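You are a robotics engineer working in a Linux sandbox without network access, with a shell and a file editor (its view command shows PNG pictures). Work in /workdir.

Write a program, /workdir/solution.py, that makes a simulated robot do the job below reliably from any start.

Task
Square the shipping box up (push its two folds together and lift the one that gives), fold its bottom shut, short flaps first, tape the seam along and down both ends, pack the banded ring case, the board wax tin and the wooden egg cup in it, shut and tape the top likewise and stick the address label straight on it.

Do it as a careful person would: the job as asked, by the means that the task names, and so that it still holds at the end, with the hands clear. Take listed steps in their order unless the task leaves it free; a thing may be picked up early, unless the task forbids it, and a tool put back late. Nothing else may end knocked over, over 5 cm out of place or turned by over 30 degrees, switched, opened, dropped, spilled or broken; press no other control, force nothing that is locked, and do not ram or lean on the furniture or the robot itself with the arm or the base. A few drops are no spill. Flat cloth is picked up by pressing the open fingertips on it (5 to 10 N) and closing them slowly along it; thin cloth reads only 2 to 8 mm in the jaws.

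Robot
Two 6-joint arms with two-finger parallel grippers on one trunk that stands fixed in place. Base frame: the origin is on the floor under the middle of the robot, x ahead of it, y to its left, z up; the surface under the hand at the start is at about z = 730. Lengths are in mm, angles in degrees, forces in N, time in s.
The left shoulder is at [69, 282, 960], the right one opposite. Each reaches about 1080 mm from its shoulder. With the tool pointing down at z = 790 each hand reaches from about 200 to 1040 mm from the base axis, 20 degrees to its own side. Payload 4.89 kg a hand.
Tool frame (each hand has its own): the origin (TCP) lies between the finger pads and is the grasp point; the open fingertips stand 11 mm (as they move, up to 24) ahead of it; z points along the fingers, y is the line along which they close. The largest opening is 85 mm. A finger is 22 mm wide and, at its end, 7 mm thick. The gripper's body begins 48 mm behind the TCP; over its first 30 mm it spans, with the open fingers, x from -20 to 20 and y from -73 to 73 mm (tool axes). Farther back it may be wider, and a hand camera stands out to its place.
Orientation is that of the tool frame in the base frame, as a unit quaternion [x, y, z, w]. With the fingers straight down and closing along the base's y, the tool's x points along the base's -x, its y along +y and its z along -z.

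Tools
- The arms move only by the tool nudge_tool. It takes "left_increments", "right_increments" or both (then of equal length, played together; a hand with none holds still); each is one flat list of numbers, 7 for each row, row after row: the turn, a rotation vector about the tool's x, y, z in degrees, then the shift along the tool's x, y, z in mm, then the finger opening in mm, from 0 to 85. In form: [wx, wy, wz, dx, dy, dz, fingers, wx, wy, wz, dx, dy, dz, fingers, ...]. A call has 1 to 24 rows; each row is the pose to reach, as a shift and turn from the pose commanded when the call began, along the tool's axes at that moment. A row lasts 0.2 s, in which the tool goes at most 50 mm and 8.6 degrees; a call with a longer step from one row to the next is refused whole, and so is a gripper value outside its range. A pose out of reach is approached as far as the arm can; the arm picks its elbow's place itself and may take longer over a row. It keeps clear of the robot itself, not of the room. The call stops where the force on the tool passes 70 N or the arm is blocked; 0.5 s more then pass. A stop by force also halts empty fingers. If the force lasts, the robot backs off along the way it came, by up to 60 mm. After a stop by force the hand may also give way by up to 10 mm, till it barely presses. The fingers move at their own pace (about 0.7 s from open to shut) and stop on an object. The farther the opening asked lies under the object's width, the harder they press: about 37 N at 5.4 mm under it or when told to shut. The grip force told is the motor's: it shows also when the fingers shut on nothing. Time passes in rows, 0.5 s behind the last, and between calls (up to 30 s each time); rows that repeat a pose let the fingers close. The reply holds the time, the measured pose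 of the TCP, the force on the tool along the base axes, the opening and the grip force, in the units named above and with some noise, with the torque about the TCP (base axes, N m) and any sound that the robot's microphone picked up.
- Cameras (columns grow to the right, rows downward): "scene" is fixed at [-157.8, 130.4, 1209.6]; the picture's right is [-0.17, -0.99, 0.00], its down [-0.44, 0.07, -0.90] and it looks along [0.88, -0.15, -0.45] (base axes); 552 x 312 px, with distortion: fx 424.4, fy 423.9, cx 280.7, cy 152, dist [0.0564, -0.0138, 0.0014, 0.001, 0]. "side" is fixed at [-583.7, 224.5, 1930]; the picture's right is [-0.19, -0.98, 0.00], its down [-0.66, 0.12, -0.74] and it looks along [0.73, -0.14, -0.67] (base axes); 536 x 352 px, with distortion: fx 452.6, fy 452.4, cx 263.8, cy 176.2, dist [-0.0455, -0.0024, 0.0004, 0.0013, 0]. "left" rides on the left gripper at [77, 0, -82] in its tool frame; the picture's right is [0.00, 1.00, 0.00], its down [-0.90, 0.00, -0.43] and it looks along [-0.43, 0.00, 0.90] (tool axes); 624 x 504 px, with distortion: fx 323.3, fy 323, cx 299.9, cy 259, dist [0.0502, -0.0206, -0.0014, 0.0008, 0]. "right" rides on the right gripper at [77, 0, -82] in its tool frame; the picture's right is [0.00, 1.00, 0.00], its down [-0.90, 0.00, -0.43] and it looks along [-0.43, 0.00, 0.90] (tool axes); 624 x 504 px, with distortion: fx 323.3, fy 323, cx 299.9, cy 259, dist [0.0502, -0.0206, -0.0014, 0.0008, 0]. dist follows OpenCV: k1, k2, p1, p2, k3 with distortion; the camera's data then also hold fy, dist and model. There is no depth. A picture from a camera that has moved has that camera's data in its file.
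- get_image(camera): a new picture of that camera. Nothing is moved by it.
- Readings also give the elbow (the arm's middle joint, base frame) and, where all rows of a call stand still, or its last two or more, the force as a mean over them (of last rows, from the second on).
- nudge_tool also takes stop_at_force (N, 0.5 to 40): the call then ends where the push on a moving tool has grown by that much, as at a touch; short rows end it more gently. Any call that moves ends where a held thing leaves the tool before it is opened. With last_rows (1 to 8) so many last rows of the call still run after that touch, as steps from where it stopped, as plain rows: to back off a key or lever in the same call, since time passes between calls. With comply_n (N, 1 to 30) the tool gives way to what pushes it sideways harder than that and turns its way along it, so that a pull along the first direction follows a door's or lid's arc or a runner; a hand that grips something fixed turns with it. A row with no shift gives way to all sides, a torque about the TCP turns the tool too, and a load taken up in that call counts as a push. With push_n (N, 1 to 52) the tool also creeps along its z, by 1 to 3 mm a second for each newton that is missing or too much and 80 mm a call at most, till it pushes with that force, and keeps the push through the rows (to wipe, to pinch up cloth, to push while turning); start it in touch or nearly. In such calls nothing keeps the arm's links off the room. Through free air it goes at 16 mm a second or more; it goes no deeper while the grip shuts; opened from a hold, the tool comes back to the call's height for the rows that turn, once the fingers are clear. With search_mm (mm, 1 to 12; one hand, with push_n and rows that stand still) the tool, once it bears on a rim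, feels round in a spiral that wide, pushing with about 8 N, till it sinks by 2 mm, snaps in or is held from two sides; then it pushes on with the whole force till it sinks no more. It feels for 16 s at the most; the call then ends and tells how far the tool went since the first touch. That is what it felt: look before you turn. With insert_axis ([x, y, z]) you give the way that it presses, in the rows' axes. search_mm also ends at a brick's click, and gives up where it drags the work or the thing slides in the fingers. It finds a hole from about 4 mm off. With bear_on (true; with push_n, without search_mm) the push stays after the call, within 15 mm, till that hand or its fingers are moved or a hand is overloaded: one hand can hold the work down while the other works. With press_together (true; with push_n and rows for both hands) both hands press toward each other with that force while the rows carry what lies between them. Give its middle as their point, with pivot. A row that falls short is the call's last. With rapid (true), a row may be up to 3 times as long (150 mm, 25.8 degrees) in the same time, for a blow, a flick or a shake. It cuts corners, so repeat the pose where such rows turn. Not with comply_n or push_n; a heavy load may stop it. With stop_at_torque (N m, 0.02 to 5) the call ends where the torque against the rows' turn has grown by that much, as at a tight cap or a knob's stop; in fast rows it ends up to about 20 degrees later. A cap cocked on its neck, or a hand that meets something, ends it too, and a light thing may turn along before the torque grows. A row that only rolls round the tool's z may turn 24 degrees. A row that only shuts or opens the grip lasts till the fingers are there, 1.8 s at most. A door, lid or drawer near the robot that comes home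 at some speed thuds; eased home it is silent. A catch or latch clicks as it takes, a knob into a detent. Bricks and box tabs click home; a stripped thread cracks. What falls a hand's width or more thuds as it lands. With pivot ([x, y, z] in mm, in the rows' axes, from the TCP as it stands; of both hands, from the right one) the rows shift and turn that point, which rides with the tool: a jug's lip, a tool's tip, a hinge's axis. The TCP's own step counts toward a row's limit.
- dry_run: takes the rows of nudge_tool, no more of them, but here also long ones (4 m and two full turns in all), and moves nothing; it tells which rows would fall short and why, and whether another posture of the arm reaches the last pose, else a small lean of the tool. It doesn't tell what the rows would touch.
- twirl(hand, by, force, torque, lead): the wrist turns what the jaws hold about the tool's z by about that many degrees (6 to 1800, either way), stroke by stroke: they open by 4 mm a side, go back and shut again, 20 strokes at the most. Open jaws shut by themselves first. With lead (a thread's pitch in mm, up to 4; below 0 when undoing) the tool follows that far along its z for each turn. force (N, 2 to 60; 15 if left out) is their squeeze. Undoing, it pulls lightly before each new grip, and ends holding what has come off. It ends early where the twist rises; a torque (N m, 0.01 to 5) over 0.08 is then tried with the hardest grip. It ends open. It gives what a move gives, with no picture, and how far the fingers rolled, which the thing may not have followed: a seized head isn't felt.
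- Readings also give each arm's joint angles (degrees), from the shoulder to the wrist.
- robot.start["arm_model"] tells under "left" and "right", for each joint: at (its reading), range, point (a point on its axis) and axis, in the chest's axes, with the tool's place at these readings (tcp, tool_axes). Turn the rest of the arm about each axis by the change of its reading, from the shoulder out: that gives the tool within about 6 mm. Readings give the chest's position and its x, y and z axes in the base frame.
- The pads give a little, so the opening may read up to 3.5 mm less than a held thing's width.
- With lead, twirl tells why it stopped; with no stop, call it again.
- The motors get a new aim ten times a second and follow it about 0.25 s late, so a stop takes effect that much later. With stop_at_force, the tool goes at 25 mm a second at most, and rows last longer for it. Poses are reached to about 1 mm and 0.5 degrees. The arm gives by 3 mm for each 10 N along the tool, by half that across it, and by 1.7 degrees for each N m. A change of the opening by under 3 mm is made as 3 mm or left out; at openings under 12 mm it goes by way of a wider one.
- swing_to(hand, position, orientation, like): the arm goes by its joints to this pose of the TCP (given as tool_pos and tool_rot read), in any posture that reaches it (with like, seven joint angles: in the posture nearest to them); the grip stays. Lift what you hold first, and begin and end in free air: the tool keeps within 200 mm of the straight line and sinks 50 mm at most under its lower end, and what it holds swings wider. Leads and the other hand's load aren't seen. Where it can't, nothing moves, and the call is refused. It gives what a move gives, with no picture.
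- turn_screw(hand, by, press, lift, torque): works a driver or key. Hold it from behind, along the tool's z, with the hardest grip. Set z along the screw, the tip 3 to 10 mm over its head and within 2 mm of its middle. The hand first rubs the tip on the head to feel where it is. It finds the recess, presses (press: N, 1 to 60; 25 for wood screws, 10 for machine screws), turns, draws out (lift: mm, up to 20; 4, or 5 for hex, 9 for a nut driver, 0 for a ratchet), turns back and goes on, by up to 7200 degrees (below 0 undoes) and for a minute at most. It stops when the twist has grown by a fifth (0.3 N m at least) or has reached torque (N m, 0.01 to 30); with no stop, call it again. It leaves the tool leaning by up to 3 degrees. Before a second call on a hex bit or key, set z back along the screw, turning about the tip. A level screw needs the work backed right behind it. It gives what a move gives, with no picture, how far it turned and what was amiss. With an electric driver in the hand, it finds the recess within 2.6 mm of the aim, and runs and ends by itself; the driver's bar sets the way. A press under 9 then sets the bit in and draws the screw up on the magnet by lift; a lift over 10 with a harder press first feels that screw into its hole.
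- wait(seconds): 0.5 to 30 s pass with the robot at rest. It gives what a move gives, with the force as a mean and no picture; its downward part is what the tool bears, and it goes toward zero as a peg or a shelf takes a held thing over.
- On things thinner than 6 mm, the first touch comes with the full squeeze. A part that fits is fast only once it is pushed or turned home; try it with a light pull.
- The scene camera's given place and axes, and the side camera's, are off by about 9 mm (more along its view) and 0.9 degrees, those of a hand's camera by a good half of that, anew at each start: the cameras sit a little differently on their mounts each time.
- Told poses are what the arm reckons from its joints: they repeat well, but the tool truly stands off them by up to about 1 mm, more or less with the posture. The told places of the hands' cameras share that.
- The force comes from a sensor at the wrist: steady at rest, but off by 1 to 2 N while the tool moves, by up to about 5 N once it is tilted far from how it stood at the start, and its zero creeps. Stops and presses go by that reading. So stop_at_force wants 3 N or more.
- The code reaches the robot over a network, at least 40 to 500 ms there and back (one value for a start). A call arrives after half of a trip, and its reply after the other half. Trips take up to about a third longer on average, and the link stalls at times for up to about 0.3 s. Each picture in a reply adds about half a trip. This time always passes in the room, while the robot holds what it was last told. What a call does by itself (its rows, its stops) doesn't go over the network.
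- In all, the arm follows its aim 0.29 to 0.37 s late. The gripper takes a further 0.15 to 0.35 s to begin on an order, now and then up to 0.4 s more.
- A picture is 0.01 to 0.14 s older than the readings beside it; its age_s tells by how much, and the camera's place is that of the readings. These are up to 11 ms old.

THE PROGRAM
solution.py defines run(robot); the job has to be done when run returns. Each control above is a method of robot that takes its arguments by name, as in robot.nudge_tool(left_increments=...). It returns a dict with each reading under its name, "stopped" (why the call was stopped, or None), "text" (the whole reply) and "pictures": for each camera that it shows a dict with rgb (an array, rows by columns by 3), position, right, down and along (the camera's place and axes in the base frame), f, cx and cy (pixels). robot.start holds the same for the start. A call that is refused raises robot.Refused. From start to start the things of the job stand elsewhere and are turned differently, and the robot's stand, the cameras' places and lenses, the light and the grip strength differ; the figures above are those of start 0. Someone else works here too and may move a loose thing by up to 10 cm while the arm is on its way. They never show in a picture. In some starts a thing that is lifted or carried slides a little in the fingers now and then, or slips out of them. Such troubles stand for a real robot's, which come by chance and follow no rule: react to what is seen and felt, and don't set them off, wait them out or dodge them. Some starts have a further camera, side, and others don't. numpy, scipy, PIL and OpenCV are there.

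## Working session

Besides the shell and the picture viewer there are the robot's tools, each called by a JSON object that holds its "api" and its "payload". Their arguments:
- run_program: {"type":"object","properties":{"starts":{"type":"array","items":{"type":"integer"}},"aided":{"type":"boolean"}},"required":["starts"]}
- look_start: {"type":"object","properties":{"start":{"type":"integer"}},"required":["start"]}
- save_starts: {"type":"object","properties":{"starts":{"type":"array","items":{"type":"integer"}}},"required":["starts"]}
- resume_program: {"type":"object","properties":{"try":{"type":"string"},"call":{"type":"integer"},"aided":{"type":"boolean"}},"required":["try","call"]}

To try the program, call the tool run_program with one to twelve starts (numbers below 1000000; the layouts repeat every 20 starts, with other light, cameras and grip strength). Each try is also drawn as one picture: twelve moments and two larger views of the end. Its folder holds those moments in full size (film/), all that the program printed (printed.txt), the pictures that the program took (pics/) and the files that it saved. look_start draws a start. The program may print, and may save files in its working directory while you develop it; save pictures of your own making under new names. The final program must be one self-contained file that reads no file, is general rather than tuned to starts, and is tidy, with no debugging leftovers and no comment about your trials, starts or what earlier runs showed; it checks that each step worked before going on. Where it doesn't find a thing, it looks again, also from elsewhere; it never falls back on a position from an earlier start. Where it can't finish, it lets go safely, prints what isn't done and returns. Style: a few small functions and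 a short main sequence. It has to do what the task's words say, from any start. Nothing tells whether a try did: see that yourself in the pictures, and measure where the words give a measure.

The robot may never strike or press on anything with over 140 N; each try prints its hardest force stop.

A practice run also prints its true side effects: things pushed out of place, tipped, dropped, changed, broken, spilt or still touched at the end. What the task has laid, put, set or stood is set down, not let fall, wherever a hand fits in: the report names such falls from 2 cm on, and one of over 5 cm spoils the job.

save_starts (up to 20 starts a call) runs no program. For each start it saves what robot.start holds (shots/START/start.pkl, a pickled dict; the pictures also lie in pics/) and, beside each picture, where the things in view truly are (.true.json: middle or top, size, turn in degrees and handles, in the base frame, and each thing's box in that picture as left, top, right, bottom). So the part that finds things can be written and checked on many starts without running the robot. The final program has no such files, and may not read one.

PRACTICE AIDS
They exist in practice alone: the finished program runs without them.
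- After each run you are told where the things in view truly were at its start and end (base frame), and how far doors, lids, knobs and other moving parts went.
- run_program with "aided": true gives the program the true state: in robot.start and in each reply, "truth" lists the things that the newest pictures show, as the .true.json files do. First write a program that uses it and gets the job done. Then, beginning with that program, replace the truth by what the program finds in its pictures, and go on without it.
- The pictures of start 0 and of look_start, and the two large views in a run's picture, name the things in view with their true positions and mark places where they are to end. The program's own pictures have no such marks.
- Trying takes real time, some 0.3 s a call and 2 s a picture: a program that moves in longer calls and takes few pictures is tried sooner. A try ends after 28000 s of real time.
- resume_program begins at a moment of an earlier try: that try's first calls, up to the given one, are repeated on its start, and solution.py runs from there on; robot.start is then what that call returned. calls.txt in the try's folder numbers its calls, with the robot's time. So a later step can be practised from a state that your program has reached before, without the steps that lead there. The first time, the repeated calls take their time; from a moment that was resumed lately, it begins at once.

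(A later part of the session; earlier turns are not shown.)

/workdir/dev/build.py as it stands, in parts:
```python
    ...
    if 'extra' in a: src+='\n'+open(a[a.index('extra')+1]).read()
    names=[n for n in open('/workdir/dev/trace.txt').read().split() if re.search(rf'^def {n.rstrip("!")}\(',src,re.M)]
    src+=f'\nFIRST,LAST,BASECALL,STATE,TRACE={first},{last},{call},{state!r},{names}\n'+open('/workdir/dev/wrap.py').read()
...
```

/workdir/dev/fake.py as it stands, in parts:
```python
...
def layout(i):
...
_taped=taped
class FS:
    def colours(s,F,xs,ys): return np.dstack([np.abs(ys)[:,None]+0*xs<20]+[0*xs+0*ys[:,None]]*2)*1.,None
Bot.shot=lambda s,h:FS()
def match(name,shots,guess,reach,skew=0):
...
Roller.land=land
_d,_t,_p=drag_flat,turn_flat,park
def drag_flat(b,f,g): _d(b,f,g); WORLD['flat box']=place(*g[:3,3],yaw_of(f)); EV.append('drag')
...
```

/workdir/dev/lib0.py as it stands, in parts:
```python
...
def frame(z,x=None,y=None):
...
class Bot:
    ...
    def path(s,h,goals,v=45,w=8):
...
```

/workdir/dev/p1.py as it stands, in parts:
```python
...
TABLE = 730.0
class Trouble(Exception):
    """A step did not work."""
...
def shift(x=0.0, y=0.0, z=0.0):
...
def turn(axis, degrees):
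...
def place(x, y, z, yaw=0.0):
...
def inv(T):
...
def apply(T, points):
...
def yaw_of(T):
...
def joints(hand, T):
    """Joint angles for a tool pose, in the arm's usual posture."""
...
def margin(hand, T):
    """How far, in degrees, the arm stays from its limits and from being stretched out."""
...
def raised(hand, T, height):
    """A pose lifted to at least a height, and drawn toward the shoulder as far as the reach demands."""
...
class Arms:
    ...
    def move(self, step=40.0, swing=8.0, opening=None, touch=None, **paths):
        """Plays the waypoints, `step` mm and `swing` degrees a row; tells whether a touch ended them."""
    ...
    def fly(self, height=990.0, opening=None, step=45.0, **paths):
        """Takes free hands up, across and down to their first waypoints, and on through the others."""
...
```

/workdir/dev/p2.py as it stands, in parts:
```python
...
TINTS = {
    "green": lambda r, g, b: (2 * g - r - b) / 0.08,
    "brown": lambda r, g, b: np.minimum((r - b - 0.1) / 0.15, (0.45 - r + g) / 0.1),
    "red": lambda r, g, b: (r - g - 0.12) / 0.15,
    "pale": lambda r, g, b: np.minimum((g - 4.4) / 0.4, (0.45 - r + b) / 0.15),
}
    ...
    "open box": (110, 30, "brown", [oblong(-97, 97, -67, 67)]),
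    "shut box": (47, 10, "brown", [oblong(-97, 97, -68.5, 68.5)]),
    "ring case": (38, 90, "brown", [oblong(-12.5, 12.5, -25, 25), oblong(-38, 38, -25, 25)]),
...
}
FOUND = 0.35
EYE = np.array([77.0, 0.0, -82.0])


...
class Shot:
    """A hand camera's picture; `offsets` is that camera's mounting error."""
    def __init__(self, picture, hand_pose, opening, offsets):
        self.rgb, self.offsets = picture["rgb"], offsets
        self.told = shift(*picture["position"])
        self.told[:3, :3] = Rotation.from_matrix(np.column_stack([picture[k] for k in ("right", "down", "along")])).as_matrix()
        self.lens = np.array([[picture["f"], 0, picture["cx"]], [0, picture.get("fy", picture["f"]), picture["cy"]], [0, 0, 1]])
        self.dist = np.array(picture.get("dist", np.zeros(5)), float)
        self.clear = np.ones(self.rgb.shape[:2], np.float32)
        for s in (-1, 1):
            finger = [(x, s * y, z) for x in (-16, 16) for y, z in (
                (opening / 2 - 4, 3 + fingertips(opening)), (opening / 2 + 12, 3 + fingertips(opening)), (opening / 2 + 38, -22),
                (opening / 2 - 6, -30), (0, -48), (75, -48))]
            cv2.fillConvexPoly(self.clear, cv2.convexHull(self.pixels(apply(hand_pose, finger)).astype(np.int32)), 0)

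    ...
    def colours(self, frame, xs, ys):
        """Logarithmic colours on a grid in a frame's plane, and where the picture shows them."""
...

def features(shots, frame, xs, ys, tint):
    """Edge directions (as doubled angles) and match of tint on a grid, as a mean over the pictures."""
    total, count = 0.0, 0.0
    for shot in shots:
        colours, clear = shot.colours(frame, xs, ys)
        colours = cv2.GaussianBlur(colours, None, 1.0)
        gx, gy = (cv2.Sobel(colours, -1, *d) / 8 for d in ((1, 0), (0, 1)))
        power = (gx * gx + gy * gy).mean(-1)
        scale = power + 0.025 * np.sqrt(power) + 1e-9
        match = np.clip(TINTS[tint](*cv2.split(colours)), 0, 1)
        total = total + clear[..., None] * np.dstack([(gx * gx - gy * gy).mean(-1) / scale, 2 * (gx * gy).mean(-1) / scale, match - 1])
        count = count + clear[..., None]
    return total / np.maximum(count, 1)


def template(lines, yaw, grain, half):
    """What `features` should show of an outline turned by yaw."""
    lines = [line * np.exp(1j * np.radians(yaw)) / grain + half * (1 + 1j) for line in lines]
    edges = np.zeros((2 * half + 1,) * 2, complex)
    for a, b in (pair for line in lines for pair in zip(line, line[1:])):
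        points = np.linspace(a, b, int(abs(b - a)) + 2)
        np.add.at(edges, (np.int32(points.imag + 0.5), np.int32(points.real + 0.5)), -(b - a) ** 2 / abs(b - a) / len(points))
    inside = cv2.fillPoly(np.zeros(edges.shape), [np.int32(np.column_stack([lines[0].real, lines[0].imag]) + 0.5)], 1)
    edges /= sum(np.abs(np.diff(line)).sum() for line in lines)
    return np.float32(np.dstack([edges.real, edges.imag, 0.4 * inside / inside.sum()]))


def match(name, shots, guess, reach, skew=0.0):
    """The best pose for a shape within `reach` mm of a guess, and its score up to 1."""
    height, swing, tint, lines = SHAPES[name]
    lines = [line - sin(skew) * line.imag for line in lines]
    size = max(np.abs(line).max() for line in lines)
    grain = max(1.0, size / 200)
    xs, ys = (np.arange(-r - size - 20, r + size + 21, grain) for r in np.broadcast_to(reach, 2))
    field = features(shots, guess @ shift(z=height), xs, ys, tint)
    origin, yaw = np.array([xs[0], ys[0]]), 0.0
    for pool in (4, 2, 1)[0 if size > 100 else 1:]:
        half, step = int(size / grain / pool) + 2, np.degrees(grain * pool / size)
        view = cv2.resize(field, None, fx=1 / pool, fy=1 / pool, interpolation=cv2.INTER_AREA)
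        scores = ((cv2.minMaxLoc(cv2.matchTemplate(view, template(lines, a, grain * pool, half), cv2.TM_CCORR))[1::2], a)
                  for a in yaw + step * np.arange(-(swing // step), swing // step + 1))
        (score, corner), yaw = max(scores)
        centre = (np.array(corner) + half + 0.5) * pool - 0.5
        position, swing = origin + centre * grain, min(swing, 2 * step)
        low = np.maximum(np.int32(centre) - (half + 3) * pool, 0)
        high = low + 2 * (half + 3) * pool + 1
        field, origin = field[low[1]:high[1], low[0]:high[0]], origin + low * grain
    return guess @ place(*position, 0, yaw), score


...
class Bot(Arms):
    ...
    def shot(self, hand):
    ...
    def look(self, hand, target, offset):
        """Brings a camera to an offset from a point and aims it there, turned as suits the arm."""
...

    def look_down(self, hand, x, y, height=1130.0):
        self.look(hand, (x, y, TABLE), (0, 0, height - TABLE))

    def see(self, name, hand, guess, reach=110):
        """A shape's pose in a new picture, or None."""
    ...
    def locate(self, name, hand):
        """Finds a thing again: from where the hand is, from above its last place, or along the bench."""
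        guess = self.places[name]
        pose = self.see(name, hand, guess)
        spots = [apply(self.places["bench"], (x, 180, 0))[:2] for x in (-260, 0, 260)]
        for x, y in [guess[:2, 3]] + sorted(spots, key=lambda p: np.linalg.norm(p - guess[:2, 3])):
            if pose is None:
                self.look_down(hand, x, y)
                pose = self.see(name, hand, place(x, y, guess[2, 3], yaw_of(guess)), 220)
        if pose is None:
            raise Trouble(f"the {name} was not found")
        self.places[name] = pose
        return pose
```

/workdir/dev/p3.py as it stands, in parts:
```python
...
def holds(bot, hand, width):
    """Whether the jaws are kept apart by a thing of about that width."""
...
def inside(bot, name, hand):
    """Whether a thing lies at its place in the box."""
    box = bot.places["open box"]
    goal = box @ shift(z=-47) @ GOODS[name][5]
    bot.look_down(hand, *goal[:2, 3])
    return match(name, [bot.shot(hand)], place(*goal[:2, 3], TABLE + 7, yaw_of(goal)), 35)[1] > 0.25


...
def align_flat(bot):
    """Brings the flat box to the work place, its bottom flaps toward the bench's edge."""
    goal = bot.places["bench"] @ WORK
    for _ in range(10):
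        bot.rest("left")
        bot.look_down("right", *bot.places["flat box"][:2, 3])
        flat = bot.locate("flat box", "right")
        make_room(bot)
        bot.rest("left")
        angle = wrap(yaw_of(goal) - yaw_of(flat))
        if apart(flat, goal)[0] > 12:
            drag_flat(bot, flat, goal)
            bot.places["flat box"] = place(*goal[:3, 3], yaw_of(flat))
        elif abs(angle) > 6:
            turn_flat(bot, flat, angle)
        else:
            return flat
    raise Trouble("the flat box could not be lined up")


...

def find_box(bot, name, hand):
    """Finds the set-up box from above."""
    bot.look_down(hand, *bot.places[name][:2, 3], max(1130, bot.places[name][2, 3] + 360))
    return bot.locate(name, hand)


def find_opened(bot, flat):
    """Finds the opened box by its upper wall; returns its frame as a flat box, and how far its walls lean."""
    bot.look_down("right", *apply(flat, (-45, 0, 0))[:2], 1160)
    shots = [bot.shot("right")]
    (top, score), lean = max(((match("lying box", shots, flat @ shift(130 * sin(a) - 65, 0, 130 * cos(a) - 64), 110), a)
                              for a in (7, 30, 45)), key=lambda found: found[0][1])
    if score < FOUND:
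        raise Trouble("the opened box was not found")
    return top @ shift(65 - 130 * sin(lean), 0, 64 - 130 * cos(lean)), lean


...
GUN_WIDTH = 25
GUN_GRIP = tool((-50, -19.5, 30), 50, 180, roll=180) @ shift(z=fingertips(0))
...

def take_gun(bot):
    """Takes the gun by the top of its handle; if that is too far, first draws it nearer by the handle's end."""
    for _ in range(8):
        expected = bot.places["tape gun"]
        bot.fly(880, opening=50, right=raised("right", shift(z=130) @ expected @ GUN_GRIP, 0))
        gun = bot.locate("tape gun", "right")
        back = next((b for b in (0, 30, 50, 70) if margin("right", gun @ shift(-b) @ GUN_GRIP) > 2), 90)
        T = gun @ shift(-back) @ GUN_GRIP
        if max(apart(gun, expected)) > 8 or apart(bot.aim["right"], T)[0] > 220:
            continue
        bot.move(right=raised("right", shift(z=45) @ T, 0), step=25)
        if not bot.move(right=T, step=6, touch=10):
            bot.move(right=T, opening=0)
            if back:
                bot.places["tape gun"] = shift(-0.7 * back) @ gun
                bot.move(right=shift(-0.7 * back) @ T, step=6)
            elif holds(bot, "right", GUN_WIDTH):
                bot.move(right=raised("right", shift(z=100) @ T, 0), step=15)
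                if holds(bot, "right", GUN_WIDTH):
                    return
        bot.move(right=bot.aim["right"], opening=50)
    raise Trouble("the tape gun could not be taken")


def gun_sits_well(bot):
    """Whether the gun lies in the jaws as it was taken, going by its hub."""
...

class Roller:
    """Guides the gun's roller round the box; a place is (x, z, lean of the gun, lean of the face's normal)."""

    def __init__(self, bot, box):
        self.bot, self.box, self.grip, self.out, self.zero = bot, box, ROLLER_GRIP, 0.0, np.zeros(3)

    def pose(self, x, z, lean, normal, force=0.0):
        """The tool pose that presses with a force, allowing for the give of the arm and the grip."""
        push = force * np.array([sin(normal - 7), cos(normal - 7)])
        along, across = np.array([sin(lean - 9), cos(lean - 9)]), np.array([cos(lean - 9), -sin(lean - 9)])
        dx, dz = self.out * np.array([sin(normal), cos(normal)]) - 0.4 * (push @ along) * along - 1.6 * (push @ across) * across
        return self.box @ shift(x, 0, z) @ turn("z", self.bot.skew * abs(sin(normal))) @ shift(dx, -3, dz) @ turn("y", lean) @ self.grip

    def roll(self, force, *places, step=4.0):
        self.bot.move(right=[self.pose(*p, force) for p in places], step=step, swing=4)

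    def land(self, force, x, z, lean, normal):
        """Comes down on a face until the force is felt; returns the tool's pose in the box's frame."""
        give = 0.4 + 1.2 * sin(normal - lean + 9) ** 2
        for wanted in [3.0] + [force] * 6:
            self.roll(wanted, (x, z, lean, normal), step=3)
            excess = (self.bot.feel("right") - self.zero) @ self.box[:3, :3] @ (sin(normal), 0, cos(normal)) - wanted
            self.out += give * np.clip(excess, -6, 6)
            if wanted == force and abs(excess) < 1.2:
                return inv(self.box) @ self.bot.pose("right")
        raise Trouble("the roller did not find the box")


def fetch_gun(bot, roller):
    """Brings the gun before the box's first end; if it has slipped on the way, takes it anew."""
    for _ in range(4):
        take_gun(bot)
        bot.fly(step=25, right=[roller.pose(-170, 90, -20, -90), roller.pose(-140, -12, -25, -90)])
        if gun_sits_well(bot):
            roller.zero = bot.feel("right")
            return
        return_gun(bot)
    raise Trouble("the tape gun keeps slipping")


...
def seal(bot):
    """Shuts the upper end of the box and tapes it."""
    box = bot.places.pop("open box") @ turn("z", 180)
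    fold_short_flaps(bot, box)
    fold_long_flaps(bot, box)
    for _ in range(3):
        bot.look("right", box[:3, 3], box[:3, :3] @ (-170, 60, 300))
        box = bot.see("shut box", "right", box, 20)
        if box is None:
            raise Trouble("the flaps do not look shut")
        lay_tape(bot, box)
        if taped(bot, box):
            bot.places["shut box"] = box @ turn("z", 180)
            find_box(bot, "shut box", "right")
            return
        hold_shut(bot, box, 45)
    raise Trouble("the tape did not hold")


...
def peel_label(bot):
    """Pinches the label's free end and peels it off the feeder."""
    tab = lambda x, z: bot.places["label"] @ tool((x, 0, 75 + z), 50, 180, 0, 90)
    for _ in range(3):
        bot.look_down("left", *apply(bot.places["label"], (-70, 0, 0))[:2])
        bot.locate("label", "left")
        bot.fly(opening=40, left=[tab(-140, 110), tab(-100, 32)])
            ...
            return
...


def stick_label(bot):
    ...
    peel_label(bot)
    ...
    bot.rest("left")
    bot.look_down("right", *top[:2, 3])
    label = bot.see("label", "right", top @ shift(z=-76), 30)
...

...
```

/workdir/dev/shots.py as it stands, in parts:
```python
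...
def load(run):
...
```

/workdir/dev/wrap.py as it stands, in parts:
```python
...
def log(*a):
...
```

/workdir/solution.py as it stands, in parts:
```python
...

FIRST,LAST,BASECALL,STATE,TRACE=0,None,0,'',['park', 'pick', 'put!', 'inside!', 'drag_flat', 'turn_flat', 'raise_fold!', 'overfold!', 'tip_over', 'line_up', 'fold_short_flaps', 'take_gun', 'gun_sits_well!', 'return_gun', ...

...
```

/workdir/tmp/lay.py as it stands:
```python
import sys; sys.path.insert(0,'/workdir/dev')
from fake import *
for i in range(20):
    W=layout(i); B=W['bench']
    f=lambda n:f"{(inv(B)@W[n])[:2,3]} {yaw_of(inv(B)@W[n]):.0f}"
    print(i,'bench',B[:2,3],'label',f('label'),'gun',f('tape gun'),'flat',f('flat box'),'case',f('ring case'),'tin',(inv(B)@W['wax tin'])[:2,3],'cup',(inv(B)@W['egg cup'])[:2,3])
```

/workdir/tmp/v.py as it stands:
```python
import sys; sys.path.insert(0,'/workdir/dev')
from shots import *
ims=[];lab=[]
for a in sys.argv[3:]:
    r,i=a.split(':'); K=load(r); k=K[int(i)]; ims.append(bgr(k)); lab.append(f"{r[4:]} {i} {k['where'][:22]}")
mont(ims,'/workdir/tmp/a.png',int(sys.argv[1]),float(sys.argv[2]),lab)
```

View /workdir/tmp/a.png

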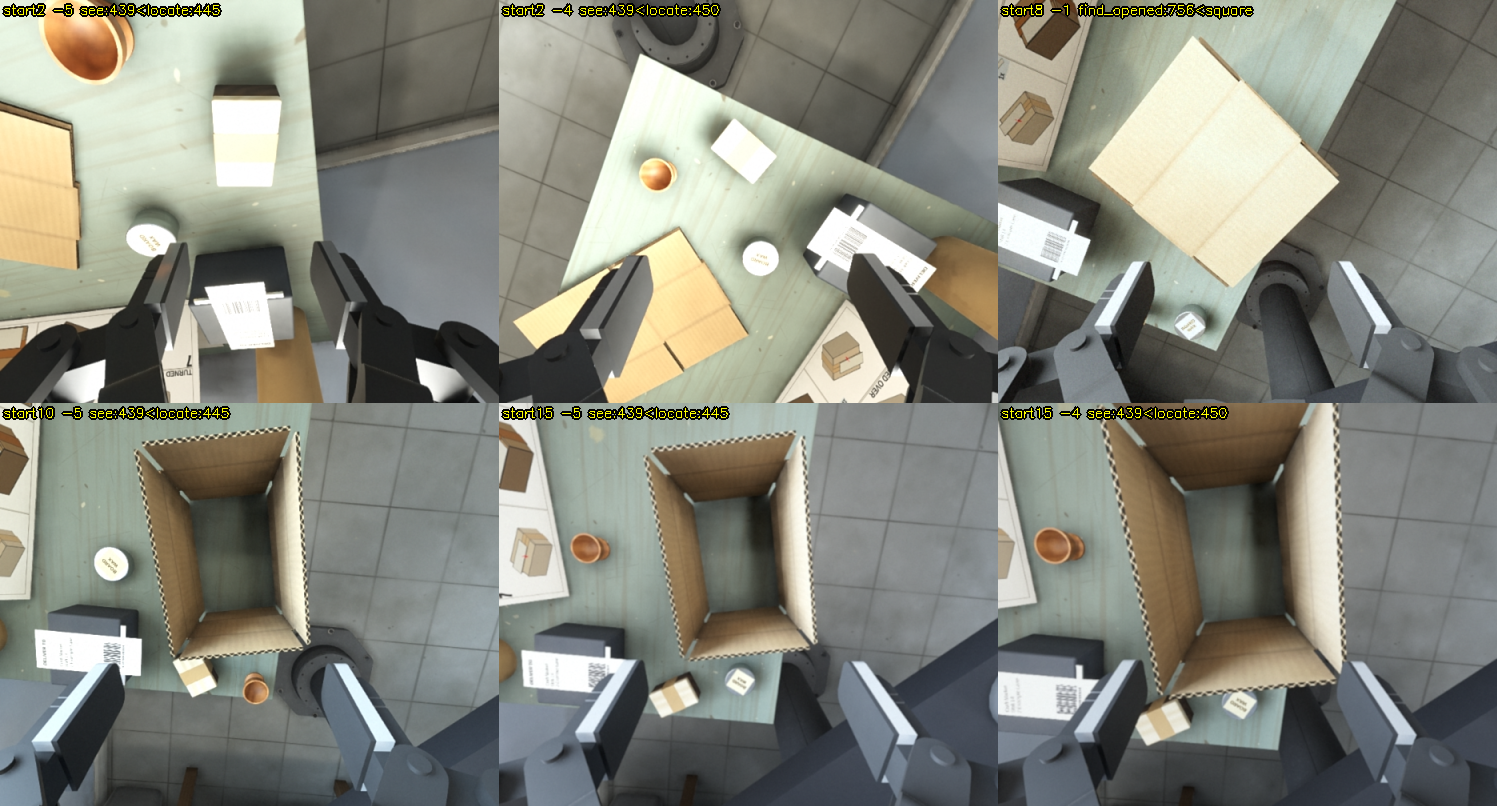

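```bash
cd /workdir && echo --- 0; grep -v "feel\|  pic\|match [^ht]" runs/052_start0/log.txt | cut -c1-140 | grep -A22 "===== [36]" | grep -v "TRUE red"; echo --- 18; grep -A200 "===== 3" runs/052_start18/log.txt | grep -v "TRUE red"| cut -c1-150 | head -48; python tmp/v.py 3 0.8 052_start18:-{2,1} 052_start18:-{7,6} 052_start18:-{12,11}
```

```text
--- 0
[139 333s] ===== 3 shut and tape its bottom
[139 333s] > fold_short_flaps
[149 362s] fold_long_flaps:888<seal:1036 STOP stopped in row 8 (right hand): the force on the tool changed by as muc [0.5 1.3] 
[164 398s] > take_gun
[168 408s] match tape gun 0.66 [ 941.6 -208.7  730. ] 54.0 off [-0.4 19.6] -30.7
[171 412s] match tape gun 0.70 [ 942.5 -209.9  730. ] 54.7 off [-0.4 -1.4] 0.7
[178 432s] > gun_sits_well
[179 432s] match hub 0.70 [ 795.4 -184.6  893. ] 145.2 off [9. 1.] 0.0
[179 432s] < gun_sits_well False
[179 432s] > return_gun
[185 448s] > take_gun
[188 450s] match tape gun 0.72 [ 947.  -202.6  730. ] 54.4 off [8.6 0.6] -0.3
[191 454s] match tape gun 0.68 [ 946.8 -201.8  730. ] 54.7 off [0.6 0.6] 0.3
--
[370 860s] ===== 6 shut and tape its top
[370 860s] > fold_short_flaps
[380 891s] fold_long_flaps:888<seal:1036 STOP stopped in row 8 (right hand): the force on the tool changed by as muc [0.5 1.2] 
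[395 927s] > take_gun
[399 938s] match tape gun 0.67 [ 946.1 -201.9  730. ] 53.7 off [-0.4  0.6] -1.0
[406 958s] > gun_sits_well
[407 958s] match hub 0.56 [ 767.9 -175.8  809.2] 147.8 off [37. -6.] -0.0
[407 958s] < gun_sits_well False
[407 958s] > return_gun
[411 970s] return_gun:942<fetch_gun:983 STOP stopped in row 10 (right hand): the force on the tool changed by as mu [6.6 3.3] 
[414 976s] > take_gun
[417 978s] match tape gun 0.76 [ 974.2 -174.7  730. ] 53.7 off [38.6 -6.4] -0.0
[420 982s] match tape gun 0.63 [ 973.5 -174.7  730. ] 52.6 off [-0.4  0.6] -1.0
--- 18
[146 337s] ===== 3 shut and tape its bottom
[146 337s] > fold_short_flaps
[156 365s] fold_long_flaps:888<seal:1036 STOP stopped in row 8 (right hand): the force on the tool changed by as muc [0.5 1.3] 
[165 385s]   feel left [-0.3 -0.5  0.8] hold_shut:871
[167 392s]   feel left [ 0.7 -1.5 19.7] hold_shut:873
[171 399s]   pic 17 T [539.0, -140.0, 841.0] -29.0 90 bbf=90 btf=2 bw=93 fbf=90 ftf=1 lbf=90 lw=87 rbf=90 rw=87
[171 399s] match shut box 0.41 [575.9 -84.3 841.5] 150.8 off [-4.3  0.7] 3.8
[171 399s] > take_gun
[175 408s]   pic 18 T [539.0, -140.0, 841.0] -29.0 90 bbf=90 btf=2 bw=93 fbf=90 ftf=1 lbf=90 lw=87 rbf=90 rw=87
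[175 408s] match tape gun 0.69 [ 884.5 -241.6  730. ] 57.8 off [-0.4 -1.4] 0.7
[182 428s] > gun_sits_well
[183 428s]   pic 19 T [539.0, -140.0, 841.0] -29.0 90 bbf=90 btf=2 bw=93 fbf=90 ftf=1 lbf=90 lw=87 rbf=90 rw=87
[183 428s] match hub 0.81 [ 796.5 -179.   901.9] 147.7 off [ 1. -1.] -0.0
[183 428s] < gun_sits_well True
[184 429s]   feel right [-1.4  1.5 -4.6] fetch_gun:981
[186 434s]   feel right [ 1.3 -0.  -5.3] land:968
[188 436s]   feel right [ 3.6 -2.  -5.6] land:968
[192 450s]   feel right [-1.6  0.2 -0.3] land:968
[194 452s]   feel right [-1.6  0.1  2.7] land:968
[196 454s]   feel right [-1.6  0.2  4.4] land:968
[198 459s] lay_tape:997<seal:1042 STOP stopped in row 3 (left hand): the held thing left the tool; the comman [1.7 3.2] 
[208 487s]   feel right [-4.2  3.4 -2.6] land:968
[210 490s]   feel right [-7.5  4.7 -2.3] land:968
[216 507s] > return_gun
[223 527s] > taped
[226 532s]   pic 20 T [542.0, -145.0, 841.0] -27.0 90 bbf=90 btf=1 bw=93 fbf=90 lbf=90 lw=87 rbf=90 rw=87
[229 537s]   pic 21 T [542.0, -145.0, 841.0] -27.0 90 bbf=90 btf=1 bw=93 fbf=90 lbf=90 lw=87 rbf=90 rw=87
[231 542s] < taped False
[235 549s]   feel left [-0.2 -0.6  0.7] hold_shut:871
[237 554s]   feel left [-3.3  1.9 23.6] hold_shut:873
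[240 557s]   pic 22 T [542.0, -146.0, 841.0] -27.0 90 bbf=90 btf=1 bw=93 fbf=90 ftf=1 lbf=90 lw=87 rbf=90 rw=87
[240 557s] match shut box 0.53 [576.1 -88.7 841.5] 152.2 off [-2.3  3.7] 1.4
[240 557s] > take_gun
[243 562s]   pic 23 T [542.0, -146.0, 841.0] -27.0 90 bbf=90 btf=1 bw=93 fbf=90 ftf=1 lbf=90 lw=87 rbf=90 rw=87
[243 562s] match tape gun 0.70 [ 884.6 -242.2  730. ] 57.1 off [-0.4 -0.4] -0.7
[250 580s] > gun_sits_well
[251 580s]   pic 24 T [542.0, -146.0, 841.0] -27.0 90 bbf=90 btf=1 bw=93 fbf=90 ftf=1 lbf=90 lw=87 rbf=90 rw=87
[251 580s] match hub 0.80 [ 798.7 -177.6  900.2] 149.3 off [ 2. -1.] -0.0
[251 580s] < gun_sits_well True
[252 582s]   feel right [-1.2  1.1 -4.6] fetch_gun:981
[254 586s]   feel right [ 2.  -0.8 -4.4] land:968
[256 589s]   feel right [ 4.2 -1.9 -5.7] land:968
[260 604s]   feel right [-1.  -0.1  2. ] land:968
[262 606s]   feel right [-1.1 -0.2  3.9] land:968
[264 609s]   feel right [-1.6 -0.3  6. ] land:968
[274 640s]   feel right [-5.   3.  -3.3] land:968
[276 642s]   feel right [-5.7  3.3 -3.3] land:968
[278 644s]   feel right [-7.9  4.7 -2.8] land:968
```

View /workdir/tmp/a.png

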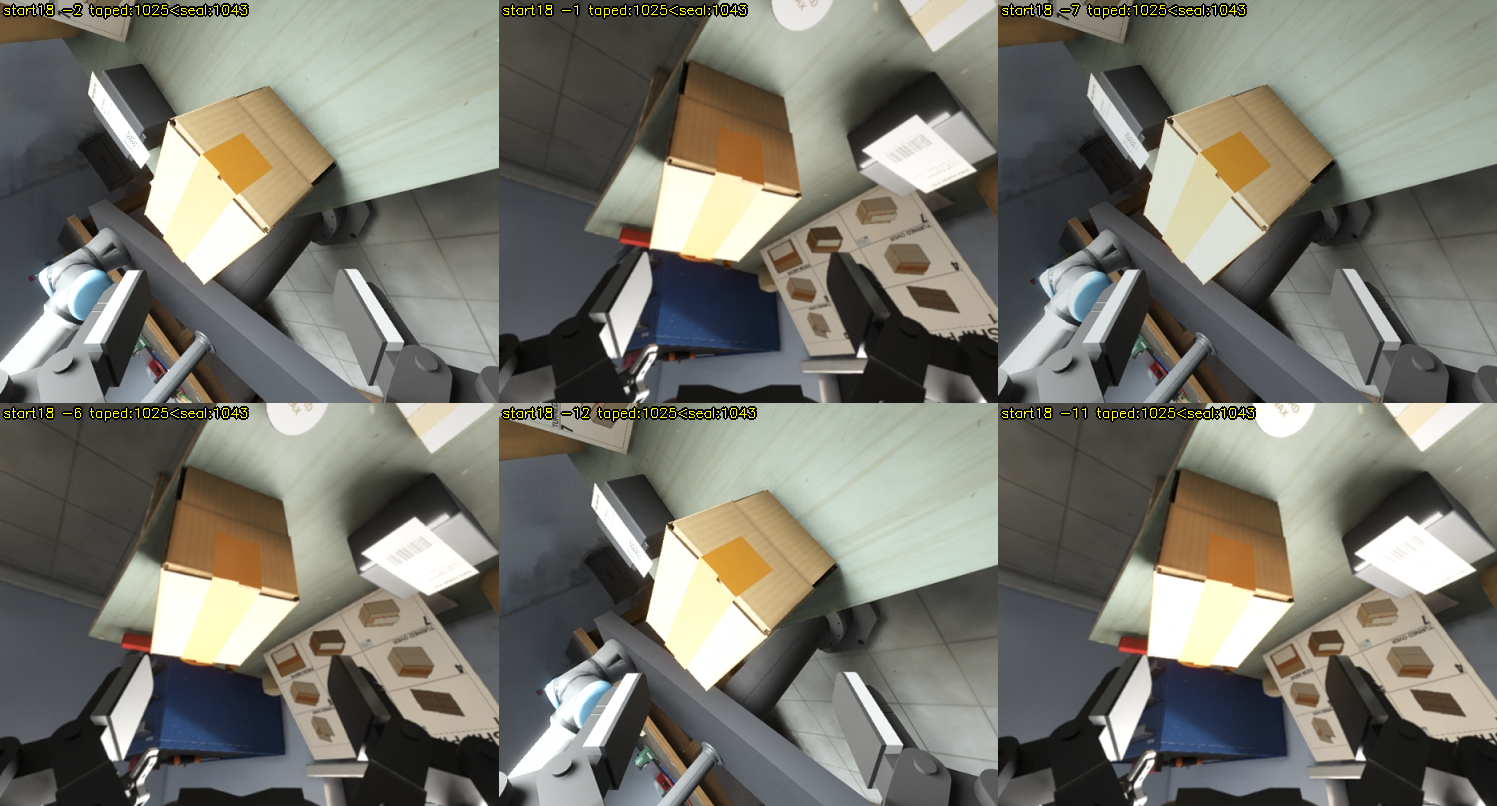

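```bash
cd /workdir && cat > dev/cases.py <<'E'
"""Collects the logged matches of runs: (run, name, shots, pose, old score)."""
import re,os
from shots import *
def cases(runs):
    out=[]
    for run in runs:
        for d in sorted(glob.glob(f'/workdir/runs/{run}*')):
            if not os.path.exists(d+'/shots.pkl'): continue
            K=load(d.split('/')[-1]+'/../'+d.split('/')[-1]+'/.') if False else pickle.load(open(d+'/shots.pkl','rb'))
            for k in K: k['shot']=Shot({**k['picture'],'rgb':cv2.imdecode(k['picture']['rgb'],1)},k['pose'],k['width'],k['offsets'])
            pic=-1; step=None
            for l in open(d+'/log.txt'):
                if m:=re.search(r'  pic (\d+)',l): pic=int(m[1])
                if m:=re.search(r'===== (\d)',l): step=int(m[1])
                if m:=re.search(r'match ([a-z ]+) (-?[\d.]+) \[([^\]]*)\] (\S+)',l):
                    p=np.array(m[3].split(),float); k=K[pic]
                    T=place(*p,float(m[4]))
                    if m[1]=='hub': T=k['pose']@inv(GUN_GRIP)@shift(35,8.5)
                    if m[1]=='tape gun' and 'gun_sits' in k['where']: continue
                    shots=[x['shot'] for x in K[:8]] if k['where'].startswith('survey') else [k['shot']]
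                    out.append(dict(run=d.split('/')[-1],pic=pic,name=m[1],shots=shots,T=T,old=float(m[2]),k=k,skew=0 if 'box' not in m[1] or step<2 else -2.6 if step<4 else 2.6,step=step))
    return out
E
python - <<'E'
s=open('/workdir/dev/p2.py').read()
s=s.replace('''        self.clear = np.ones(self.rgb.shape[:2], np.float32)
''','''        self.glare = np.log(np.percentile(self.rgb[..., 0], 99.9) + 10) - 0.07  # from here on, red is washed out
        self.clear = np.ones(self.rgb.shape[:2], np.float32)
''')
s=s.replace('''def features(shots, frame, xs, ys, tint):''','''def features(shots, frame, xs, ys, tint, blur):''')
s=s.replace('''cv2.GaussianBlur(colours, None, 1.0)
        gx, gy = (cv2.Sobel(colours, -1, *d) / 8 for d in ((1, 0), (0, 1)))''','''cv2.GaussianBlur(colours, None, blur)
        gx, gy = (cv2.Sobel(colours, -1, *d) * blur / 8 for d in ((1, 0), (0, 1)))''')
s=s.replace('''match = np.clip(TINTS[tint](*cv2.split(colours)), 0, 1)''','''match = np.clip(TINTS[tint](*cv2.split(colours)), colours[..., 0] > shot.glare, 1)''')
s=s.replace('''field = features(shots, guess @ shift(z=height), xs, ys, tint)''','''field = features(shots, guess @ shift(z=height), xs, ys, tint, BLUR if name == "open box" else 1.0)''')
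s=s.replace('''    edges /= sum(''','''    inside -= cv2.erode(inside, np.ones((int(50 / grain),) * 2), borderValue=0)
    edges /= sum(''')
s=s.replace("FOUND = 0.35\n","FOUND = 0.35\nBLUR = 2.0\n")
open('/workdir/dev/p2.py','w').write(s)
E
cat > tmp/e1.py <<'E'
import sys; sys.path.insert(0,'/workdir/dev')
import shots
from cases import *
C=cases(['049','051','052'])
for c in C:
    if c['name']=='open box':
        r=[]
        for b in (1,1.5,2,2.5,3):
            shots.BLUR=b; T,s=match(c['name'],c['shots'],c['T'],15,c['skew']); r.append(f"{s:.2f} {(inv(c['T'])@T)[:2,3]} {yaw_of(inv(c['T'])@T):.1f}")
        if c['old']>.2: print(c['run'],c['pic'],c['old'],' | '.join(r))
shots.BLUR=2
import collections
R=collections.defaultdict(list)
for c in C:
    T,s=match(c['name'],c['shots'],c['T'],15,c['skew']); R[c['name']].append((c['old'],s,c['run'][-2:],c['pic']))
for n,v in R.items(): print(n,' '.join(f'{a:.2f}>{b:.2f}' for a,b,r,p in sorted(v)[:14]))
E
OMP_NUM_THREADS=1 python tmp/e1.py
```

```text
049_start7 4 0.48 0.48 [-0.4 -0.4] 0.0 | 0.61 [-0.4  0.6] 0.0 | 0.70 [-0.4  0.6] 1.0 | 0.73 [0.6 0.6] 1.0 | 0.73 [0.6 0.6] 1.0
049_start7 11 0.46 0.51 [-0.4 -0.4] -0.5 | 0.65 [-0.4 -0.4] -1.0 | 0.73 [-1.4  0.6] -0.5 | 0.75 [-1.4  0.6] -0.5 | 0.75 [-0.4 -0.4] 0.0
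049_start7 12 0.49 0.51 [ 0.6 -0.4] -0.5 | 0.66 [-0.4 -0.4] -0.0 | 0.73 [-0.4 -0.4] -0.0 | 0.75 [-0.4  0.6] -0.0 | 0.75 [-0.4 -0.4] -0.0
049_start7 15 0.49 0.52 [ 0.6 -0.4] -0.0 | 0.66 [-0.4  0.6] -0.0 | 0.73 [-0.4  0.6] -0.0 | 0.74 [-0.4  0.6] -0.0 | 0.74 [-0.4 -0.4] 1.0
049_start7 18 0.47 0.52 [ 0.6 -0.4] -0.0 | 0.68 [ 0.6 -0.4] -0.0 | 0.73 [ 0.6 -0.4] 0.5 | 0.74 [ 0.6 -0.4] 0.5 | 0.75 [ 0.6 -0.4] 1.0
052_start0 15 0.37 0.42 [-0.4 -0.4] -0.0 | 0.58 [0.6 0.6] 1.0 | 0.68 [0.6 0.6] 1.0 | 0.70 [0.6 0.6] 1.0 | 0.71 [0.6 0.6] 1.0
052_start0 26 0.48 0.47 [-0.4 -0.4] 0.0 | 0.63 [-1.4 -0.4] 0.0 | 0.71 [-1.4 -0.4] 0.0 | 0.73 [ 0.6 -0.4] 0.5 | 0.74 [ 0.6 -0.4] 1.0
052_start0 27 0.47 0.45 [0.6 0.6] -0.5 | 0.64 [-0.4 -0.4] 0.0 | 0.71 [ 1.6 -0.4] 0.5 | 0.74 [ 1.6 -0.4] 0.5 | 0.74 [ 1.6 -0.4] 1.0
052_start0 30 0.47 0.47 [-0.4 -0.4] 0.0 | 0.64 [-0.4 -0.4] 0.0 | 0.71 [-0.4 -1.4] 0.5 | 0.73 [-0.4 -1.4] 1.0 | 0.73 [ 0.6 -1.4] 1.0
052_start0 34 0.48 0.48 [-0.4  0.6] -0.5 | 0.65 [-0.4 -0.4] 0.0 | 0.71 [-0.4 -0.4] 0.0 | 0.73 [-0.4 -0.4] 0.0 | 0.73 [ 0.6 -0.4] 1.0
052_start10 20 0.3 0.40 [-0.4  0.6] -0.0 | 0.54 [-0.4  0.6] 0.5 | 0.64 [-1.4  0.6] 1.0 | 0.68 [-0.4  0.6] 1.0 | 0.68 [-0.4  0.6] 1.0
052_start15 14 0.32 0.43 [-0.4 -0.4] -0.0 | 0.54 [-0.4 -0.4] -0.0 | 0.62 [-1.4 -0.4] 1.0 | 0.65 [-1.4 -0.4] 1.0 | 0.66 [-0.4 -0.4] 1.0
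052_start15 15 0.25 0.32 [0.6 0.6] -0.5 | 0.38 [0.6 0.6] -0.5 | 0.42 [0.6 0.6] 1.0 | 0.43 [0.6 0.6] 1.0 | 0.42 [0.6 0.6] 1.0
052_start15 16 0.23 0.23 [ 0.6 -2.4] 1.9 | 0.32 [1.6 0.6] -0.5 | 0.38 [ 2.6 -1.4] 1.0 | 0.40 [ 2.6 -2.4] 1.0 | 0.41 [ 3.6 -1.4] 0.5
052_start18 16 0.46 0.50 [0.6 0.6] -0.0 | 0.63 [0.6 2.6] 1.0 | 0.69 [2.6 2.6] 1.4 | 0.70 [2.6 2.6] 1.4 | 0.69 [3.6 2.6] 1.9
flat box 0.60>0.61 0.63>0.64 0.64>0.62 0.64>0.63 0.64>0.64 0.64>0.64 0.64>0.67 0.65>0.65 0.65>0.65 0.65>0.66 0.66>0.66 0.66>0.66 0.66>0.66 0.66>0.66
lying box 0.01>-0.00 0.05>0.35 0.22>0.40 0.23>0.37 0.26>0.32 0.26>0.32 0.32>0.62 0.35>0.35 0.35>0.36 0.35>0.36 0.36>0.36 0.36>0.37 0.37>0.38 0.50>0.67
open box 0.11>0.12 0.12>0.18 0.13>0.17 0.16>0.13 0.17>0.16 0.19>0.28 0.23>0.38 0.25>0.42 0.30>0.64 0.32>0.62 0.37>0.68 0.46>0.69 0.46>0.73 0.47>0.71
shut box 0.41>0.61 0.47>0.62 0.49>0.61 0.53>0.62 0.54>0.53 0.55>0.53 0.55>0.57 0.56>0.56 0.56>0.56 0.61>0.61 0.61>0.62 0.63>0.63 0.63>0.63 0.64>0.64
tape gun 0.00>0.00 0.31>0.36 0.60>0.67 0.63>0.63 0.64>0.67 0.66>0.66 0.67>0.67 0.67>0.67 0.67>0.67 0.68>0.68 0.68>0.69 0.69>0.70 0.70>0.70 0.70>0.70
ring case 0.23>0.24 0.23>0.59 0.29>0.29 0.32>0.32 0.33>0.33 0.63>0.67 0.69>0.72 0.69>0.74 0.73>0.74 0.73>0.78 0.74>0.74 0.74>0.75 0.75>0.76 0.76>0.76
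wax tin 0.60>0.59 0.63>0.63 0.67>0.67 0.70>0.70 0.78>0.78 0.83>0.83 0.84>0.00 0.86>0.86 0.86>0.86 0.87>0.86 0.87>0.87 0.87>0.87 0.88>0.88
egg cup 0.52>0.60 0.54>0.63 0.59>0.65 0.66>0.66 0.66>0.70 0.70>0.71 0.71>0.00 0.71>0.72 0.72>0.72 0.72>0.72 0.74>0.74 0.78>0.78 0.80>0.80 0.83>0.82
hub 0.56>0.35 0.70>0.70 0.77>0.77 0.78>0.78 0.79>0.79 0.80>0.80 0.80>0.80 0.81>0.81
label 0.06>0.10 0.73>0.73 0.75>0.75 0.78>0.79 0.80>0.80 0.80>0.80 0.81>0.81 0.81>0.82 0.82>0.83 0.86>0.86 0.88>0.88
bench 0.59>0.64 0.67>0.67 0.69>0.70 0.73>0.73 0.81>0.82 0.86>0.87
```

```bash
cd /workdir && cat > tmp/e2.py <<'E'
import sys; sys.path.insert(0,'/workdir/dev')
import shots
from cases import *
np.set_printoptions(precision=2)
C=cases(['052_start0','052_start18','052_start2'])
for c in C:
    if c['run'].endswith('t2') and c['name']=='ring case' and c['old']<.4:
        k=c['k']; T,s=match('ring case',c['shots'],k['places']['ring case'],220); print('case',c['pic'],T[:2,3],round(s,2))
for run in ('052_start0','052_start18'):
    K=load(run)
    for i,k in enumerate(K):
        if k['where'].startswith('taped'):
            box=[c for c in C if c['run']==run and c['name']=='shut box' and c['pic']<i][-1]['T']
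            end=-1 if k['hand']=='right' else 1
            def contrast(shot, frame, xs):
                ys = np.arange(-60.0, 61, 2)
                colours = shot.colours(frame, xs, ys)[0]
                orange = colours[..., 0] - colours[..., 2]
                return orange[abs(ys) < 10].mean(0) - orange[abs(ys) > 42].mean(0)
            print(run,i,contrast(k['shot'],box@shift(z=47),np.arange(-85.,86,20)),contrast(k['shot'],box @ shift(98.5 * end) @ turn("y", -90), np.arange(-32.0, 41, 8)))
E
OMP_NUM_THREADS=1 python tmp/e2.py
```

```text
case 10 [482.67  56.76] 0.6
case 11 [483.04  58.12] 0.58
case 12 [483.54  57.26] 0.65
case 13 [ 602.16 -120.21] 0.23
case 14 [ 625.42 -134.49] 0.01
052_start0 23 [0.59 0.59 0.56 0.52 0.5  0.48 0.47 0.45 0.42] [0.01 0.01 0.01 0.66 0.67 0.68 0.69 0.71 0.73 0.75]
052_start0 24 [0.52 0.52 0.52 0.51 0.51 0.52 0.51 0.51 0.49] [0.   0.   0.02 0.54 0.57 0.56 0.58 0.58 0.61 0.63]
052_start0 43 [0.7  0.65 0.6  0.6  0.58 0.57 0.54 0.5  0.45] [0.52 0.53 0.56 0.59 0.61 0.61 0.63 0.64 0.66 0.69]
052_start0 44 [0.6  0.6  0.6  0.59 0.61 0.62 0.59 0.58 0.57] [0.54 0.55 0.56 0.54 0.54 0.54 0.53 0.52 0.51 0.51]
052_start18 20 [0.21 0.2  0.2  0.2  0.19 0.18 0.17 0.15 0.14] [-0.    0.    0.01  0.82  0.84  0.85  0.87  0.88  0.89  0.92]
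052_start18 21 [0.22 0.2  0.19 0.18 0.17 0.17 0.17 0.17 0.15] [0.05 0.07 0.07 0.44 0.45 0.44 0.44 0.44 0.47 0.52]
052_start18 25 [0.21 0.2  0.2  0.19 0.18 0.17 0.16 0.15 0.14] [0.   0.   0.03 0.84 0.85 0.85 0.87 0.89 0.9  0.93]
052_start18 26 [0.26 0.24 0.23 0.22 0.21 0.2  0.19 0.18 0.16] [0.02 0.04 0.03 0.41 0.42 0.39 0.38 0.38 0.41 0.44]
052_start18 30 [0.21 0.21 0.2  0.19 0.18 0.17 0.16 0.15 0.14] [-0.    0.    0.01  0.82  0.83  0.84  0.86  0.88  0.89  0.91]
052_start18 31 [0.26 0.24 0.22 0.22 0.21 0.19 0.18 0.17 0.15] [0.04 0.04 0.03 0.41 0.39 0.38 0.37 0.38 0.4  0.46]
```

```bash
cd /workdir && python - <<'E'
s=open('/workdir/dev/p2.py').read()
s=s.replace("FOUND = 0.35\nBLUR = 2.0\n","FOUND = 0.42\n")
s=s.replace('''    field = features(shots, guess @ shift(z=height), xs, ys, tint, BLUR if name == "open box" else 1.0)''','''    blur = 1.6 if name == "open box" else 1.0  # its rim shows the corrugation
    field = features(shots, guess @ shift(z=height), xs, ys, tint, blur)''')
s=s.replace('''"shut box": (47, 10,''','''"shut box": (47, 20,''')
s=s.replace('''    def look_down(self, hand, x, y, height=1130.0):
        self.look(hand, (x, y, TABLE), (0, 0, height - TABLE))
''','''    def look_down(self, hand, frame):
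        self.look(hand, frame[:3, 3], (0, 0, max(360, 1130 - frame[2, 3])))
''')
s=s.replace('''                self.look_down(hand, x, y)
                pose = self.see(name, hand, place(x, y, guess[2, 3], yaw_of(guess)), 220)
''','''                spot = place(x, y, guess[2, 3], yaw_of(guess))
                self.look_down(hand, spot)
                pose = self.see(name, hand, spot, 220)
''')
s=s.rstrip('\n')+'''

    def find(self, name, hand):
        """Finds a thing from above."""
        self.look_down(hand, self.places[name])
        return self.locate(name, hand)


'''
open('/workdir/dev/p2.py','w').write(s)
s=open('/workdir/dev/p3.py').read()
def cut(a,b,new=''):
    global s
    s=s.replace(s[s.index(a):s.index(b)],new)
cut('def find_box(','def find_opened(')
import re
s=re.sub(r'find_box\(bot, ','bot.find(',s)
s=s.replace('''    bot.look_down(hand, *goal[:2, 3])
    return match(name, [bot.shot(hand)], place(*goal[:2, 3], TABLE + 7, yaw_of(goal)), 35)[1] > 0.25
''','''    bot.look_down(hand, goal)
    return match(name, [bot.shot(hand)], place(*goal[:2, 3], TABLE + 7, yaw_of(goal)), 35)[1] > 0.3
''')
s=s.replace('''        bot.look_down("right", *bot.places["flat box"][:2, 3])
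        flat = bot.locate("flat box", "right")
''','''        flat = bot.find("flat box", "right")
''')
s=s.replace('''bot.look_down("right", *apply(flat, (-45, 0, 0))[:2], 1160)''','''bot.look_down("right", flat @ shift(-45, 0, 70))''')
s=s.replace('''        bot.look_down("left", *apply(bot.places["label"], (-70, 0, 0))[:2])''','''        bot.look_down("left", bot.places["label"] @ shift(-70))''')
s=s.replace('''bot.look_down("right", *top[:2, 3])''','''bot.look_down("right", top @ shift(z=-60))''')
cut('def take_gun(','class Roller:','''def hub_shift(bot, gun):
    """How far the gun's hub lies off its place at that pose of the gun, as a shift in the gun's frame, or None."""
    expected = gun @ shift(35, 8.5)
    seen = bot.see("hub", "right", expected, 50)
    return None if seen is None else inv(expected) @ seen


def gun_is_at(bot, gun):
    moved = hub_shift(bot, gun)
    return moved is not None and np.linalg.norm(moved[:3, 3]) < 6


def take_gun(bot):
    """Takes the gun by the top of its handle; if that is too far, first draws it nearer by the handle's end."""
    for _ in range(8):
        gun = bot.find("tape gun", "right")
        back = next((b for b in (0, 20, 40) if margin("right", gun @ shift(-b) @ GUN_GRIP) > 0), 60)
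        T = gun @ shift(-back) @ GUN_GRIP
        bot.fly(880, opening=50, right=[raised("right", shift(z=z) @ T, 0) for z in (130, 45)])
        if not gun_is_at(bot, gun):
            continue
        if not bot.move(right=T, step=6, touch=10):
            bot.move(right=T, opening=0)
            if back:
                bot.move(right=shift(-0.7 * back) @ T, step=6)
            elif holds(bot, "right", GUN_WIDTH):
                bot.move(right=raised("right", shift(z=100) @ T, 0), step=15)
                if holds(bot, "right", GUN_WIDTH):
                    return
        bot.move(right=bot.aim["right"], opening=50)
    raise Trouble("the tape gun could not be taken")


def return_gun(bot):
    """Lays the gun back where it was taken, however it has slid in the jaws."""
    if holds(bot, "right", GUN_WIDTH):
        T = bot.places["tape gun"] @ GUN_GRIP
        bot.fly(step=25, right=raised("right", shift(z=120) @ T, 0))
        slid = hub_shift(bot, bot.pose("right") @ inv(GUN_GRIP))
        if slid is not None:
            T = bot.places["tape gun"] @ inv(slid) @ GUN_GRIP
        bot.move(right=raised("right", shift(z=50) @ T, 0), step=15)
        bot.move(right=T, step=4, touch=8)
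        bot.move(right=bot.aim["right"], opening=50)
        bot.move(right=raised("right", shift(z=80) @ T, 0), step=20)


''')
s=s.replace("        if gun_sits_well(bot):\n","""        if holds(bot, "right", GUN_WIDTH) and gun_is_at(bot, bot.pose("right") @ inv(GUN_GRIP)):\n""")
s=s.replace('''        return orange[abs(ys) < 10].mean(0) - orange[abs(ys) > 42].mean(0)
''','''        return orange[abs(ys) < 10].mean(0) - orange[abs(ys) > 42].mean(0) + 0.15 * (colours[..., 0].mean(0) > shot.glare)
''')
s=s.replace('''box = bot.see("shut box", "right", box, 20)''','''box = bot.see("shut box", "right", box, 40)''')
open('/workdir/dev/p3.py','w').write(s)
t=open('dev/trace.txt').read().replace('gun_sits_well!','gun_is_at!'); open('dev/trace.txt','w').write(t)
s=open('dev/fake.py').read()
s=s.replace("_d,_t,_p=drag_flat","_tg=take_gun\ndef take_gun(b):\n    EV.append(f\"gun{margin('right',b.places['tape gun']@GUN_GRIP):.0f}\"); _tg(b)\n_d,_t,_p=drag_flat")
open('dev/fake.py','w').write(s)
E
grep -n "look_down" dev/p3.py; OMP_NUM_THREADS=1 python dev/fake.py 2>&1 | grep -v "^The box" | sed 's/ t=.*gun/ gun/' | cut -c1-200 | tr '\n' '|' | sed 's/|\([a-z]\)/\n\1/g'
```

```text
187:    bot.look_down(hand, goal)
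292:    bot.look_down("right", flat @ shift(-45, 0, 70))
601:        bot.look_down("left", bot.places["label"] @ shift(-70))
629:    bot.look_down("right", top @ shift(z=-60))
Stopped: the tape gun could not be taken. Not done: shut and tape its bottom, turn it upright, pack the goods, shut and tape its top, stick the label on.|10 gun-12
```

```bash
cd /workdir && python - <<'E'
s=open('dev/fake.py').read()
s=s.replace("class FS:\n","class FS:\n    glare=9\n")
open('dev/fake.py','w').write(s)
E
cat > tmp/t2.py <<'E'
import sys; sys.path.insert(0,'/workdir/dev')
from fake import *
for i in (10,3,16,7):
    gun=layout(i)['tape gun']
    print(i,gun[:2,3],[round(joints('right',gun@shift(-b)@GUN_GRIP)[2]) for b in range(0,70,5)],[round(joints('right',shift(-b)@gun@GUN_GRIP)[2]) for b in range(0,70,5)])
E
python tmp/t2.py
```

```text
10 [1088. -213.] [0, 6, 12, 15, 18, 21, 23, 25, 27, 28, 30, 32, 33, 34] [0, 10, 16, 21, 24, 28, 30, 33, 35, 38, 40, 42, 44, 46]
3 [ 994. -165.] [55, 56, 57, 58, 59, 60, 61, 62, 63, 63, 64, 65, 66, 67] [55, 56, 58, 59, 61, 62, 64, 65, 66, 67, 69, 70, 71, 72]
16 [1050. -246.] [36, 38, 39, 40, 41, 42, 44, 45, 46, 47, 48, 49, 50, 50] [36, 39, 41, 43, 45, 46, 48, 50, 52, 53, 55, 56, 58, 59]
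7 [1014. -206.] [49, 50, 51, 52, 53, 54, 55, 56, 56, 57, 58, 59, 60, 61] [49, 50, 52, 54, 55, 57, 58, 60, 61, 63, 64, 65, 67, 68]
```

```bash
cd /workdir && python - <<'E'
s=open('dev/p3.py').read()
s=s.replace('''            if back:
                bot.move(right=shift(-0.7 * back) @ T, step=6)
''','''            if back:
                bot.places["tape gun"] = shift(-0.7 * back) @ gun
                bot.move(right=shift(-0.7 * back) @ T, step=6)
''')
open('dev/p3.py','w').write(s)
E
cat > dev/f.sh <<'E'
OMP_NUM_THREADS=1 python /workdir/dev/fake.py "$@" 2>&1 | grep -v "^The box\|^[0-9]* t=" | cut -c1-200
E
sh dev/f.sh; python dev/build.py
```

```text
mapstar/square_up/overfold                        tabl        n=20 worst -8 @7  [0, 1, 2, 3, 4, 5, 6, 7]
fetch_gun/take_gun/take_gun                       ring caser  n=1 worst 5 @1  [1]
seal/lay_tape/return_gun                          ring caser  n=1 worst 5 @1  [1]
park/park/pick                                    tape gunr   n=1 worst 0 @2  [2]
turn_upright/tip_over/carry                       trunkl      n=1 worst 19 @15  [15]
turn_flat/turn_flat/m                             ikl         n=1 worst -3 @16 [  24.   81.    9.   90.   90. -111.] [16]
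```

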